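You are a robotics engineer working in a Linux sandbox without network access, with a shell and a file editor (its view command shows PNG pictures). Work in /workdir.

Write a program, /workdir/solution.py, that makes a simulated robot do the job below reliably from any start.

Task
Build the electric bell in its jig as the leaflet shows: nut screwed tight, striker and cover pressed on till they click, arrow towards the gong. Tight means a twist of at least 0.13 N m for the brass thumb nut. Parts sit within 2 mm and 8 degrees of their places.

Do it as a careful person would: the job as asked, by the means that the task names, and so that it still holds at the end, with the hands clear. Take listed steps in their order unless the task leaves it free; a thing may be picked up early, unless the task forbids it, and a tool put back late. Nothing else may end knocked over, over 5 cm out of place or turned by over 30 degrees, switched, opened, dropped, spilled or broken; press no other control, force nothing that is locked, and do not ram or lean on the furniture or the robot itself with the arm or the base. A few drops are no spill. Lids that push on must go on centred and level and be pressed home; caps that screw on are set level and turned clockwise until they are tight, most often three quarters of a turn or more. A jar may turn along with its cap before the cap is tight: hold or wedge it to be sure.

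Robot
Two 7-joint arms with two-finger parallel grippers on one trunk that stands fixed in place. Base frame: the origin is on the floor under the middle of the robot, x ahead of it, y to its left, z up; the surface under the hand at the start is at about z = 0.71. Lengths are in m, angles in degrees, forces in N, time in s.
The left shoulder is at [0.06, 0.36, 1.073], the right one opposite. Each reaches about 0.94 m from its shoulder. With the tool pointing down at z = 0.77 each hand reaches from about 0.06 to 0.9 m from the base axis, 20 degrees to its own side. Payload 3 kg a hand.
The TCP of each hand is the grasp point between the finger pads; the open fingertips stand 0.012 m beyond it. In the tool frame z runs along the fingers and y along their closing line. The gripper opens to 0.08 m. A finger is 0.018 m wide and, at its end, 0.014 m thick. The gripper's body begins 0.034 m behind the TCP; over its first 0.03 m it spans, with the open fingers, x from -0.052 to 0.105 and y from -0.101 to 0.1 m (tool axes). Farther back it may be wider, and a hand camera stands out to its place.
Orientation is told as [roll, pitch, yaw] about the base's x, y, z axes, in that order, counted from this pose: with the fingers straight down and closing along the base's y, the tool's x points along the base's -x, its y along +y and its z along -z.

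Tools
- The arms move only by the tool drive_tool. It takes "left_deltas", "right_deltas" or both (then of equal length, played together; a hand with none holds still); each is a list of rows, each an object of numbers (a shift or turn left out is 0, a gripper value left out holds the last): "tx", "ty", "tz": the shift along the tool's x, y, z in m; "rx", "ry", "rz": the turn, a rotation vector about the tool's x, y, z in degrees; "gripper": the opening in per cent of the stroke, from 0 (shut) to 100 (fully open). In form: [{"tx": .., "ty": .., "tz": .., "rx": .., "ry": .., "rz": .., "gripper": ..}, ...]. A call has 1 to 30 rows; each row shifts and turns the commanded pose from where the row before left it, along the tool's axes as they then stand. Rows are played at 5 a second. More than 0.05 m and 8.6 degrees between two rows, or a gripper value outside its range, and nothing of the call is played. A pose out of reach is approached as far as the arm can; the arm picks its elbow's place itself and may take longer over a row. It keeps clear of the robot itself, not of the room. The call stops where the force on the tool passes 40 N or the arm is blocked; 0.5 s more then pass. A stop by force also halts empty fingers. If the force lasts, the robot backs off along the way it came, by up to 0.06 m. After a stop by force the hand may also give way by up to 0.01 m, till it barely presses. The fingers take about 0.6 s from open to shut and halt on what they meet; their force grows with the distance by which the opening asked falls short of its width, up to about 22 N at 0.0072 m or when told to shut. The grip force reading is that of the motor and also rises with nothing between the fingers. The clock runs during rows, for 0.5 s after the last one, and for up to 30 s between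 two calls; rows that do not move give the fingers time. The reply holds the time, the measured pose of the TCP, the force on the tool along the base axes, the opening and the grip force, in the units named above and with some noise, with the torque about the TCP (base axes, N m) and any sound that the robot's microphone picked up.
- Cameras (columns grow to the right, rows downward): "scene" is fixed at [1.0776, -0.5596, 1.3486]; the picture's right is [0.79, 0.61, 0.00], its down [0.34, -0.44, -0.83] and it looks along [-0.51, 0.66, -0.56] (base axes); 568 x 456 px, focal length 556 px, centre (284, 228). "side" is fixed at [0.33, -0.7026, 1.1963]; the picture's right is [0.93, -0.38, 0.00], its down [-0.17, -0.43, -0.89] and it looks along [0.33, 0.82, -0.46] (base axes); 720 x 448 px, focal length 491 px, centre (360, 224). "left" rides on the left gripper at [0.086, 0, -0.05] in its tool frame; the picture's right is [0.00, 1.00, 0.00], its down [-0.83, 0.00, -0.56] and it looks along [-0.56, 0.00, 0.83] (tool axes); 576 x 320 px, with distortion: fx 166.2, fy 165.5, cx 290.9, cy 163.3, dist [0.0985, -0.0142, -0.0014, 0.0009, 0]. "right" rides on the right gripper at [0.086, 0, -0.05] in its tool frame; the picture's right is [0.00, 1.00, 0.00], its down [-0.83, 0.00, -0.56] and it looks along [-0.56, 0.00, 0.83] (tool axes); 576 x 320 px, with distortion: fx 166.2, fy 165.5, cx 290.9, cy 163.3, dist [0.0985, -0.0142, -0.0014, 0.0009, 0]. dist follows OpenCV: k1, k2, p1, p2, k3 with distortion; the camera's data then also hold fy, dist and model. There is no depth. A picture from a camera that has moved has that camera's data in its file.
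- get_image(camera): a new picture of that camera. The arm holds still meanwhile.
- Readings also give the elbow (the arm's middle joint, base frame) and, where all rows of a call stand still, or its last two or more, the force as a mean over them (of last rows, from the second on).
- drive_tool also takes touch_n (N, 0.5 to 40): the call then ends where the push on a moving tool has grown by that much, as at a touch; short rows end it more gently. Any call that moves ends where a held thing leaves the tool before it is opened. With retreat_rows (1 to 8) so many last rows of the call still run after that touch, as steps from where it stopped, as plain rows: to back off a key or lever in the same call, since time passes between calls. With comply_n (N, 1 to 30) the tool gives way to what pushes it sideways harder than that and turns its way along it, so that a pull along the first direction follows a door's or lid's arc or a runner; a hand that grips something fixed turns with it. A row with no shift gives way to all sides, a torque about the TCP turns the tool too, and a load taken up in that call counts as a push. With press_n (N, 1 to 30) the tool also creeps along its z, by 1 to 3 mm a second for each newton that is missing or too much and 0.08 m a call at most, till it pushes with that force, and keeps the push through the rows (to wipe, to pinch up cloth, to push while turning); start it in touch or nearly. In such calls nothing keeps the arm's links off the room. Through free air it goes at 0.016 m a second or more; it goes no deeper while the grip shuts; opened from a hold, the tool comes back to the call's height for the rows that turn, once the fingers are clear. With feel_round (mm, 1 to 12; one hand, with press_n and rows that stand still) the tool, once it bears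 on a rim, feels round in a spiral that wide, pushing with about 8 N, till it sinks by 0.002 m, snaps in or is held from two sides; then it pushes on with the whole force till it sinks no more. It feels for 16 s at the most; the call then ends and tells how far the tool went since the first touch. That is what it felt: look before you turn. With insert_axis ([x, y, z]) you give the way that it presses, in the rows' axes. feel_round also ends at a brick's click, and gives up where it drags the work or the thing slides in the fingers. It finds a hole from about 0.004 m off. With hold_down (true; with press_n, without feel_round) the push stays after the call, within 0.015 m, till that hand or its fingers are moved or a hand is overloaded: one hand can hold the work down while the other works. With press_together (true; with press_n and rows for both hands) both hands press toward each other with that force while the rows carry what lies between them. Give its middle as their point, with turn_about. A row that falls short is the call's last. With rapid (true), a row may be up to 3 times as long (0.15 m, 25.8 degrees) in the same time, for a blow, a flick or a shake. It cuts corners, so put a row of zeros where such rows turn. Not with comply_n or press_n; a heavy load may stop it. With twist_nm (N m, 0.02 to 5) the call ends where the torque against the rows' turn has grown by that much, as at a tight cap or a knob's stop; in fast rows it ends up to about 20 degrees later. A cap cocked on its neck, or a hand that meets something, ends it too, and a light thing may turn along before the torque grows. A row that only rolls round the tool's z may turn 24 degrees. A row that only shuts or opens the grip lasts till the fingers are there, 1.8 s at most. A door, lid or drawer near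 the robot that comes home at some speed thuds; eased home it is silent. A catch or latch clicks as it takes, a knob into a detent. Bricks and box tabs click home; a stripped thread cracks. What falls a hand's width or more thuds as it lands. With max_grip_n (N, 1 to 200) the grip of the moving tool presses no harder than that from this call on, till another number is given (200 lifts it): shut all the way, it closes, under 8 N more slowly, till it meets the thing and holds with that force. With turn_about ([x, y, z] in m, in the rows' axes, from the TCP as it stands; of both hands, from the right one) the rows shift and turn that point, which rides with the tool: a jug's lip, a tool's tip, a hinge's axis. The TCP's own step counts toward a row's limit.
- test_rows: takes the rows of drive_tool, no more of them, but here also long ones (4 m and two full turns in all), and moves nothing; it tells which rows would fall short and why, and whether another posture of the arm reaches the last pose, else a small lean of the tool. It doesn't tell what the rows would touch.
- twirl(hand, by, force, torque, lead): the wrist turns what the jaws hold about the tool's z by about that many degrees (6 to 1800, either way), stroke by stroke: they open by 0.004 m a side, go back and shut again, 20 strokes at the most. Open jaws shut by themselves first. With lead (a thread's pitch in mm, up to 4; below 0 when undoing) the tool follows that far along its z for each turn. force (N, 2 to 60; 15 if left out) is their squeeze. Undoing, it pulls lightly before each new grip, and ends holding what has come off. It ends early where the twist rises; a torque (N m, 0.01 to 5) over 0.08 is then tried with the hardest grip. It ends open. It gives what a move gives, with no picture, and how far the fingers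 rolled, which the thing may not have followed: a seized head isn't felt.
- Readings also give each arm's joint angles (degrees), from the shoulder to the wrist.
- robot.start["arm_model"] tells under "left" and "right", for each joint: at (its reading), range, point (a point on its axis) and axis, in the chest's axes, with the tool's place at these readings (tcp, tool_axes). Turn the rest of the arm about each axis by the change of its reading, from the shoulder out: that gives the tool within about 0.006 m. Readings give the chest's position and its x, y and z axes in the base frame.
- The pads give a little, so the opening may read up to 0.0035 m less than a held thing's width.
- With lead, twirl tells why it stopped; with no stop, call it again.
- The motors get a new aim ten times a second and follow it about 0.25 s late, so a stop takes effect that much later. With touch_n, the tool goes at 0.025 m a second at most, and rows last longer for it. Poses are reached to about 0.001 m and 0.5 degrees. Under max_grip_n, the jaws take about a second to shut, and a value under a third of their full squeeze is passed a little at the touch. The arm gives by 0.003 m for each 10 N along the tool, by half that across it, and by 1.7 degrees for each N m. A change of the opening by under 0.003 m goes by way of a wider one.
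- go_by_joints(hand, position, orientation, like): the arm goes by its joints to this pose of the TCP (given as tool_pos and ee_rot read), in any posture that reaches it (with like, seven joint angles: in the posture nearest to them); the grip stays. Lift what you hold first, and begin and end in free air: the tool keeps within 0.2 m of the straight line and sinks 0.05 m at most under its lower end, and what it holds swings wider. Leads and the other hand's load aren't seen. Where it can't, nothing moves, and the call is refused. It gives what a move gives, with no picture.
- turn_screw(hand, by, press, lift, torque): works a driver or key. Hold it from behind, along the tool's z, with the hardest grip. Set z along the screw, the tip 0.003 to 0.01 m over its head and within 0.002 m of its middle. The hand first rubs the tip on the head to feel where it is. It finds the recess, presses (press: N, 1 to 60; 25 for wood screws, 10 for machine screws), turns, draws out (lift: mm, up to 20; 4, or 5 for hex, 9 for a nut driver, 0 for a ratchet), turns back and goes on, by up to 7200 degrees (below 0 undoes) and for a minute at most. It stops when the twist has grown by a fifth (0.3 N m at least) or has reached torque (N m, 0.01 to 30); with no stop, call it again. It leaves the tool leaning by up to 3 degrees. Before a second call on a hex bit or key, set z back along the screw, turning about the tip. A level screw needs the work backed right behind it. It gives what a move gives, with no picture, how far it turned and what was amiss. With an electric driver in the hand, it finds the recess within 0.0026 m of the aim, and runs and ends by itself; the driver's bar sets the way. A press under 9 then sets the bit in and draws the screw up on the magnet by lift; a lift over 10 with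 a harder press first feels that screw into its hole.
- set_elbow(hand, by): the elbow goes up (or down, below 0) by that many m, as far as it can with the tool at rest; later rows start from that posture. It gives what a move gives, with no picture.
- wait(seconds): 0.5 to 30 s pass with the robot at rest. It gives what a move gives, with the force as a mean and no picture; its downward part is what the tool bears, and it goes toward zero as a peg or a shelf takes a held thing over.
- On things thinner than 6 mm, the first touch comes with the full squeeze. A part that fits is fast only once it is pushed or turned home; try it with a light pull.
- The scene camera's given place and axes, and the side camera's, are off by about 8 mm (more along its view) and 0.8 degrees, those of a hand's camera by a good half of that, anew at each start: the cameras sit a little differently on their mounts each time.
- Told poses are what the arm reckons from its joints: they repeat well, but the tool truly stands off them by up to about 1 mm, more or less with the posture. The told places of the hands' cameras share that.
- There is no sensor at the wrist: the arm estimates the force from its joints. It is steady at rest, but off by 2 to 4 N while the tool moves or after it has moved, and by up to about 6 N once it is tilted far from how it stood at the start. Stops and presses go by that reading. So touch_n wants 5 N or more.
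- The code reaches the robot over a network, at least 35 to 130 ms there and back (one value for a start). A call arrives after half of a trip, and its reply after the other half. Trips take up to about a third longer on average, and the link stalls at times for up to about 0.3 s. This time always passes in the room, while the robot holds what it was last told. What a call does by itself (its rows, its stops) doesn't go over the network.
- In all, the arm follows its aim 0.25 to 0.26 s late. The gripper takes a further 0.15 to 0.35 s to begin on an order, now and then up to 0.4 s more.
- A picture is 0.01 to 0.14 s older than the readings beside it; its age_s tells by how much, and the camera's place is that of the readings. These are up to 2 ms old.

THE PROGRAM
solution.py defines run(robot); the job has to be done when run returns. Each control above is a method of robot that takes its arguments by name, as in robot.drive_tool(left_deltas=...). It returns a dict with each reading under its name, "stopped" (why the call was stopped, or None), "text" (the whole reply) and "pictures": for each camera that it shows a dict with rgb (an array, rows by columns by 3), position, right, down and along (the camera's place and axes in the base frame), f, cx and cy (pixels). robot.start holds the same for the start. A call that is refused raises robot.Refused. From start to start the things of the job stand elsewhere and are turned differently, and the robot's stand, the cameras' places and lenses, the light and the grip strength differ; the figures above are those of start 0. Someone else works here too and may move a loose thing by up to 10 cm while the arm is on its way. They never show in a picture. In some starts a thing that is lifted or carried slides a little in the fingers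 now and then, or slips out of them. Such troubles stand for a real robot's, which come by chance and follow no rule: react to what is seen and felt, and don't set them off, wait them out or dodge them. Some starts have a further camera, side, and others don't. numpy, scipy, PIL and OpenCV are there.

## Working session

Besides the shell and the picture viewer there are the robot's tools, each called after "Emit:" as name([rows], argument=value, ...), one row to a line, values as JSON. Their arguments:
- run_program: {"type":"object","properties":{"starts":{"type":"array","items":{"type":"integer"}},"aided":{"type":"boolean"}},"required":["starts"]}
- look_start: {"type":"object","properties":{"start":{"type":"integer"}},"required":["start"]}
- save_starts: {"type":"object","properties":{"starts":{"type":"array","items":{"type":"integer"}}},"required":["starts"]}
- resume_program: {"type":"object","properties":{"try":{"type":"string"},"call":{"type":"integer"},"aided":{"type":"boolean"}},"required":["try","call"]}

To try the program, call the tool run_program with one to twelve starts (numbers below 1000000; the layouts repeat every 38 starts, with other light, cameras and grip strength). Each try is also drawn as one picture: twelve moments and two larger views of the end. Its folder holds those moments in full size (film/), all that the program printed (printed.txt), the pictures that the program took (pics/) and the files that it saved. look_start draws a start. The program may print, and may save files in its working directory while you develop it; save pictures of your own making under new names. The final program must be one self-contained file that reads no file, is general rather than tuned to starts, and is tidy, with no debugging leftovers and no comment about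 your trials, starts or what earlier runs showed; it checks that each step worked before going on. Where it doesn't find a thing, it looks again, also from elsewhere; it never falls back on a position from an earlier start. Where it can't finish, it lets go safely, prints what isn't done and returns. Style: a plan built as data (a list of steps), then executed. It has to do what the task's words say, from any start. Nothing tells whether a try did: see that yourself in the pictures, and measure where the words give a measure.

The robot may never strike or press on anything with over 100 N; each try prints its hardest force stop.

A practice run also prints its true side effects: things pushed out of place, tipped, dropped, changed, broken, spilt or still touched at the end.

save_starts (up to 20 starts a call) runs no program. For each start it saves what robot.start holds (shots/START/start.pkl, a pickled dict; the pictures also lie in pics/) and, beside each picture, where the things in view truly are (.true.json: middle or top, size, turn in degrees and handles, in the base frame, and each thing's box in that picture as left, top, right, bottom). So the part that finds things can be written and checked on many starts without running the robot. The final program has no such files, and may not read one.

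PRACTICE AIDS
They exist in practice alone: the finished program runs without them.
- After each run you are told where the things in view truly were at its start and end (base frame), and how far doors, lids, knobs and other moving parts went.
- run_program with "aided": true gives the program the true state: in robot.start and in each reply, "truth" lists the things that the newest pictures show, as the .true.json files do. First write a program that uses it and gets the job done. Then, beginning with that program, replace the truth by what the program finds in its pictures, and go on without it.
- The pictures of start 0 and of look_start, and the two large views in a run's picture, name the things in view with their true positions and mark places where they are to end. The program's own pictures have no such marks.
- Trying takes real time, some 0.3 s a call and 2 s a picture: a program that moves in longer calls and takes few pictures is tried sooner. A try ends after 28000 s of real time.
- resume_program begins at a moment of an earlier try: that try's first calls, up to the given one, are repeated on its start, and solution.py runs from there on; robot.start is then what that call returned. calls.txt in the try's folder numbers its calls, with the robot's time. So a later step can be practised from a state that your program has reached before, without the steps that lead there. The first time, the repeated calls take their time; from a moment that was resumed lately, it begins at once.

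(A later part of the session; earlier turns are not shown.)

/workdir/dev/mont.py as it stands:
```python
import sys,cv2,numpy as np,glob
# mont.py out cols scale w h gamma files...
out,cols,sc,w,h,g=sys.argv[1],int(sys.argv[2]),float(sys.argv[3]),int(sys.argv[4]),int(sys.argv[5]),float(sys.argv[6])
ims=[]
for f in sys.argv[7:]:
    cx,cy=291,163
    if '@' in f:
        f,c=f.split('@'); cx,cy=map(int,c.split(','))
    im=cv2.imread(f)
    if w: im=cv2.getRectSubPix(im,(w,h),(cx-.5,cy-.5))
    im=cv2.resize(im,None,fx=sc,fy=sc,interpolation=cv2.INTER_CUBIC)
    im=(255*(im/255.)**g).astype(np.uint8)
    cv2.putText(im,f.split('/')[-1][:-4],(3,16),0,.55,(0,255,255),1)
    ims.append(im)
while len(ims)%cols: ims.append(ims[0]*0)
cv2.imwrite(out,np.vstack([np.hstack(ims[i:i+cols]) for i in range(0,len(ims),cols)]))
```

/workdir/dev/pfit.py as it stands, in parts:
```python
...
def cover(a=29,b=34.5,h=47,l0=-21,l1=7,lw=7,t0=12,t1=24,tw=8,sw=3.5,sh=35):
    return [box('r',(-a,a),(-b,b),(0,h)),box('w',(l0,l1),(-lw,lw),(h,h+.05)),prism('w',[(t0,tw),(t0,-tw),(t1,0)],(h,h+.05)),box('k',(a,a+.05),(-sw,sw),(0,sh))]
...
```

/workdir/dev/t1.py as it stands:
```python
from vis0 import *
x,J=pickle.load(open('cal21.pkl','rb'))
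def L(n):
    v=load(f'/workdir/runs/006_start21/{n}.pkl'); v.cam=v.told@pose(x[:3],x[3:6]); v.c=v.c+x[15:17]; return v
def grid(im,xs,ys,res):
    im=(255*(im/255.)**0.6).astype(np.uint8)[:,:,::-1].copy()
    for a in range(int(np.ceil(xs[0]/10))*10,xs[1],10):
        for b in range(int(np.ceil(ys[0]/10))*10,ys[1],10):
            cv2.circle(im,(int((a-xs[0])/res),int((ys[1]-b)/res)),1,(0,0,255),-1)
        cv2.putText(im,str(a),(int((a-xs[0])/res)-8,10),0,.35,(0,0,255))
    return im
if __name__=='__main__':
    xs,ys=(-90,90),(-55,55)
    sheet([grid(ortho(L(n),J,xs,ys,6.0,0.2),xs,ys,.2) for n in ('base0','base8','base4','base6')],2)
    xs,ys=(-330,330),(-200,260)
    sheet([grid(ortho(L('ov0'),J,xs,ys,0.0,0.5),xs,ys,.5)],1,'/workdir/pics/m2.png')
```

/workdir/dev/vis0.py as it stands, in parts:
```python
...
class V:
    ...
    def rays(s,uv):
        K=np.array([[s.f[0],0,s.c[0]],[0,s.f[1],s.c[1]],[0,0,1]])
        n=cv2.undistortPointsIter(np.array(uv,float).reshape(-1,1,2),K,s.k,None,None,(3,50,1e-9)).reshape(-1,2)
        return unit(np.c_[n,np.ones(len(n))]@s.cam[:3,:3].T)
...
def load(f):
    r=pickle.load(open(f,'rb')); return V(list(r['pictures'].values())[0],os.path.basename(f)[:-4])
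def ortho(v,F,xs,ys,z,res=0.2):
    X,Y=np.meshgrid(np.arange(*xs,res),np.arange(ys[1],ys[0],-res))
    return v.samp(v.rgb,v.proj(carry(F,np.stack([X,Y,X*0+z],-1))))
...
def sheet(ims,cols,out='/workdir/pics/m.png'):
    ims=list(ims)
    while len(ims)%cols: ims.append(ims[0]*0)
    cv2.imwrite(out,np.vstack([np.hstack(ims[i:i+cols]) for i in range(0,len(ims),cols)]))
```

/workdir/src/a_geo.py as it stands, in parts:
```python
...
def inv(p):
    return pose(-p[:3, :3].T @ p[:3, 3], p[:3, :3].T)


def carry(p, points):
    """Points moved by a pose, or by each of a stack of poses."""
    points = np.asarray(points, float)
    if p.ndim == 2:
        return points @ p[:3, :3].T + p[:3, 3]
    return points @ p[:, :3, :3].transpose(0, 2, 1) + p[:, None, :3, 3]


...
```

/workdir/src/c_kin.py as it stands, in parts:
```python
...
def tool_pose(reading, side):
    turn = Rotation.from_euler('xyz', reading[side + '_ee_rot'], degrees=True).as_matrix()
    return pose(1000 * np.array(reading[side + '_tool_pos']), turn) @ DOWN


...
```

View /workdir/pics/m.png

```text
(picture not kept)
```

```bash
cd /workdir
cd dev; cat > t4.py <<'E'
from pfit import *
sys.path.insert(0,'../src')
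import a_geo
exec(open('../src/c_kin.py').read())
def back(n,pts,axis,val):
    f=f'/workdir/runs/007_start0/{n}.pkl'; v=load(f); r=pickle.load(open(f,'rb'))['reading']; T=tool_pose(r,'right')
    uv=np.array(pts)/2+[291-160,163-120]-0.25; e=carry(inv(T),v.cam[:3,3]); d=v.rays(uv)@T[:3,:3]
    val=np.array(val,float); return e+d*((val-e[axis])/d[:,axis])[:,None]
print('side');print(back('g0',[(308,191),(332,191),(356,261),(383,261),(386,310),(360,310),(208,264),(184,290),(208,309),(230,280),(284,318),(268,345),(371,345),(288,300),(352,300)],1,[52,52,15,15,15,15,12,12,12,12,0,0,0,80,80]))
print('front');print(back('g2',[(1577-1280,271),(1623-1280,271),(1623-1280,328),(1473-1280,262),(1729-1280,262),(1480-1280,340),(1720-1280,340),(1534-1280,194),(1551-1280,194),(1651-1280,194),(1670-1280,194),(1518-1280,245),(1538-1280,245),(1683-1280,245),(1712-1280,370),(1600-1280,251)],0,[-52,-52,-52,-10,-10,-10,-10,0,0,0,0,0,0,0,-30,-10]))
from t1 import L,J,grid
xs,ys=(-620,420),(-220,480)
ims=[]
for z in(-15,75):
    im=ortho(L('ov0'),J,xs,ys,z,1.0)[:,:,::-1].copy()
    for a in range(-600,420,50):
        for b in range(-200,480,50): cv2.circle(im,(a-xs[0],ys[1]-b),1,(0,0,255),-1)
        cv2.putText(im,str(a),(a-xs[0]-12,690),0,.35,(0,255,255))
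    for b in range(-200,480,50): cv2.putText(im,str(b),(0,ys[1]-b),0,.35,(0,255,255))
    ims.append(im)
sheet(ims,2)
E
python3 t4.py
```

```text
side
[[   7.41   52.      8.8 ]
 [  -8.13   52.      8.92]
 [ -28.76   15.    -43.3 ]
 [ -49.6    15.    -43.11]
 [ -52.87   15.    -82.11]
 [ -32.56   15.    -82.39]
 [  86.37   12.    -46.98]
 [ 105.15   12.    -67.69]
 [  87.11   12.    -83.01]
 [  69.71   12.    -59.67]
 [  28.79    0.    -94.56]
 [  42.12    0.   -117.76]
 [ -44.09    0.   -117.09]
 [  17.86   80.    -55.84]
 [ -19.56   80.    -55.54]]
front
[[ -52.     14.73  -44.07]
 [ -52.    -15.89  -43.99]
 [ -52.    -16.2   -83.15]
 [ -10.     98.64  -45.34]
 [ -10.   -101.38  -44.81]
 [ -10.     94.95 -108.54]
 [ -10.    -96.49 -108.06]
 [   0.     52.3     8.27]
 [   0.     38.77    8.37]
 [   0.    -41.33    8.58]
 [   0.    -56.44    8.54]
 [   0.     66.11  -33.03]
 [   0.     49.96  -32.98]
 [   0.    -68.1   -32.67]
 [ -30.    -83.78 -122.72]
 [ -10.     -0.6   -36.42]]
```

View /workdir/pics/m.png

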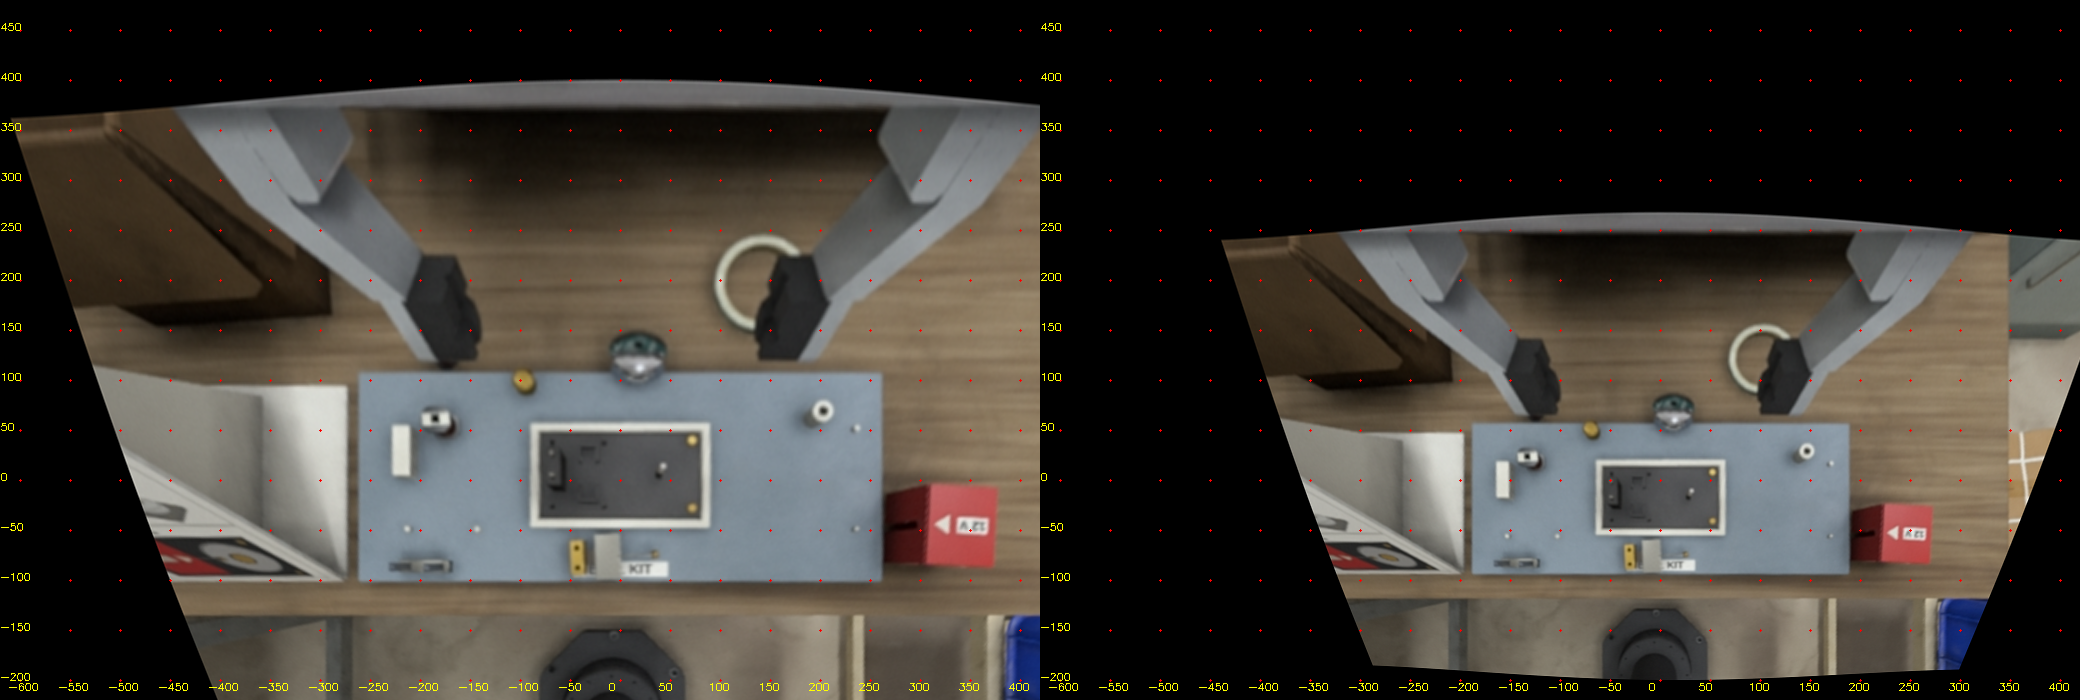

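```bash
cd /workdir; python3 dev/mont.py pics/m.png 3 8 75 75 0.55 runs/006_start21/base0.png@215,240 runs/006_start21/base0.png@375,240 runs/007_start0/g0.png@205,245 runs/007_start0/g0.png@375,245 runs/005_start2/leaf6.png@205,245 runs/005_start2/leaf6.png@375,245
```

```text
(no output)
```

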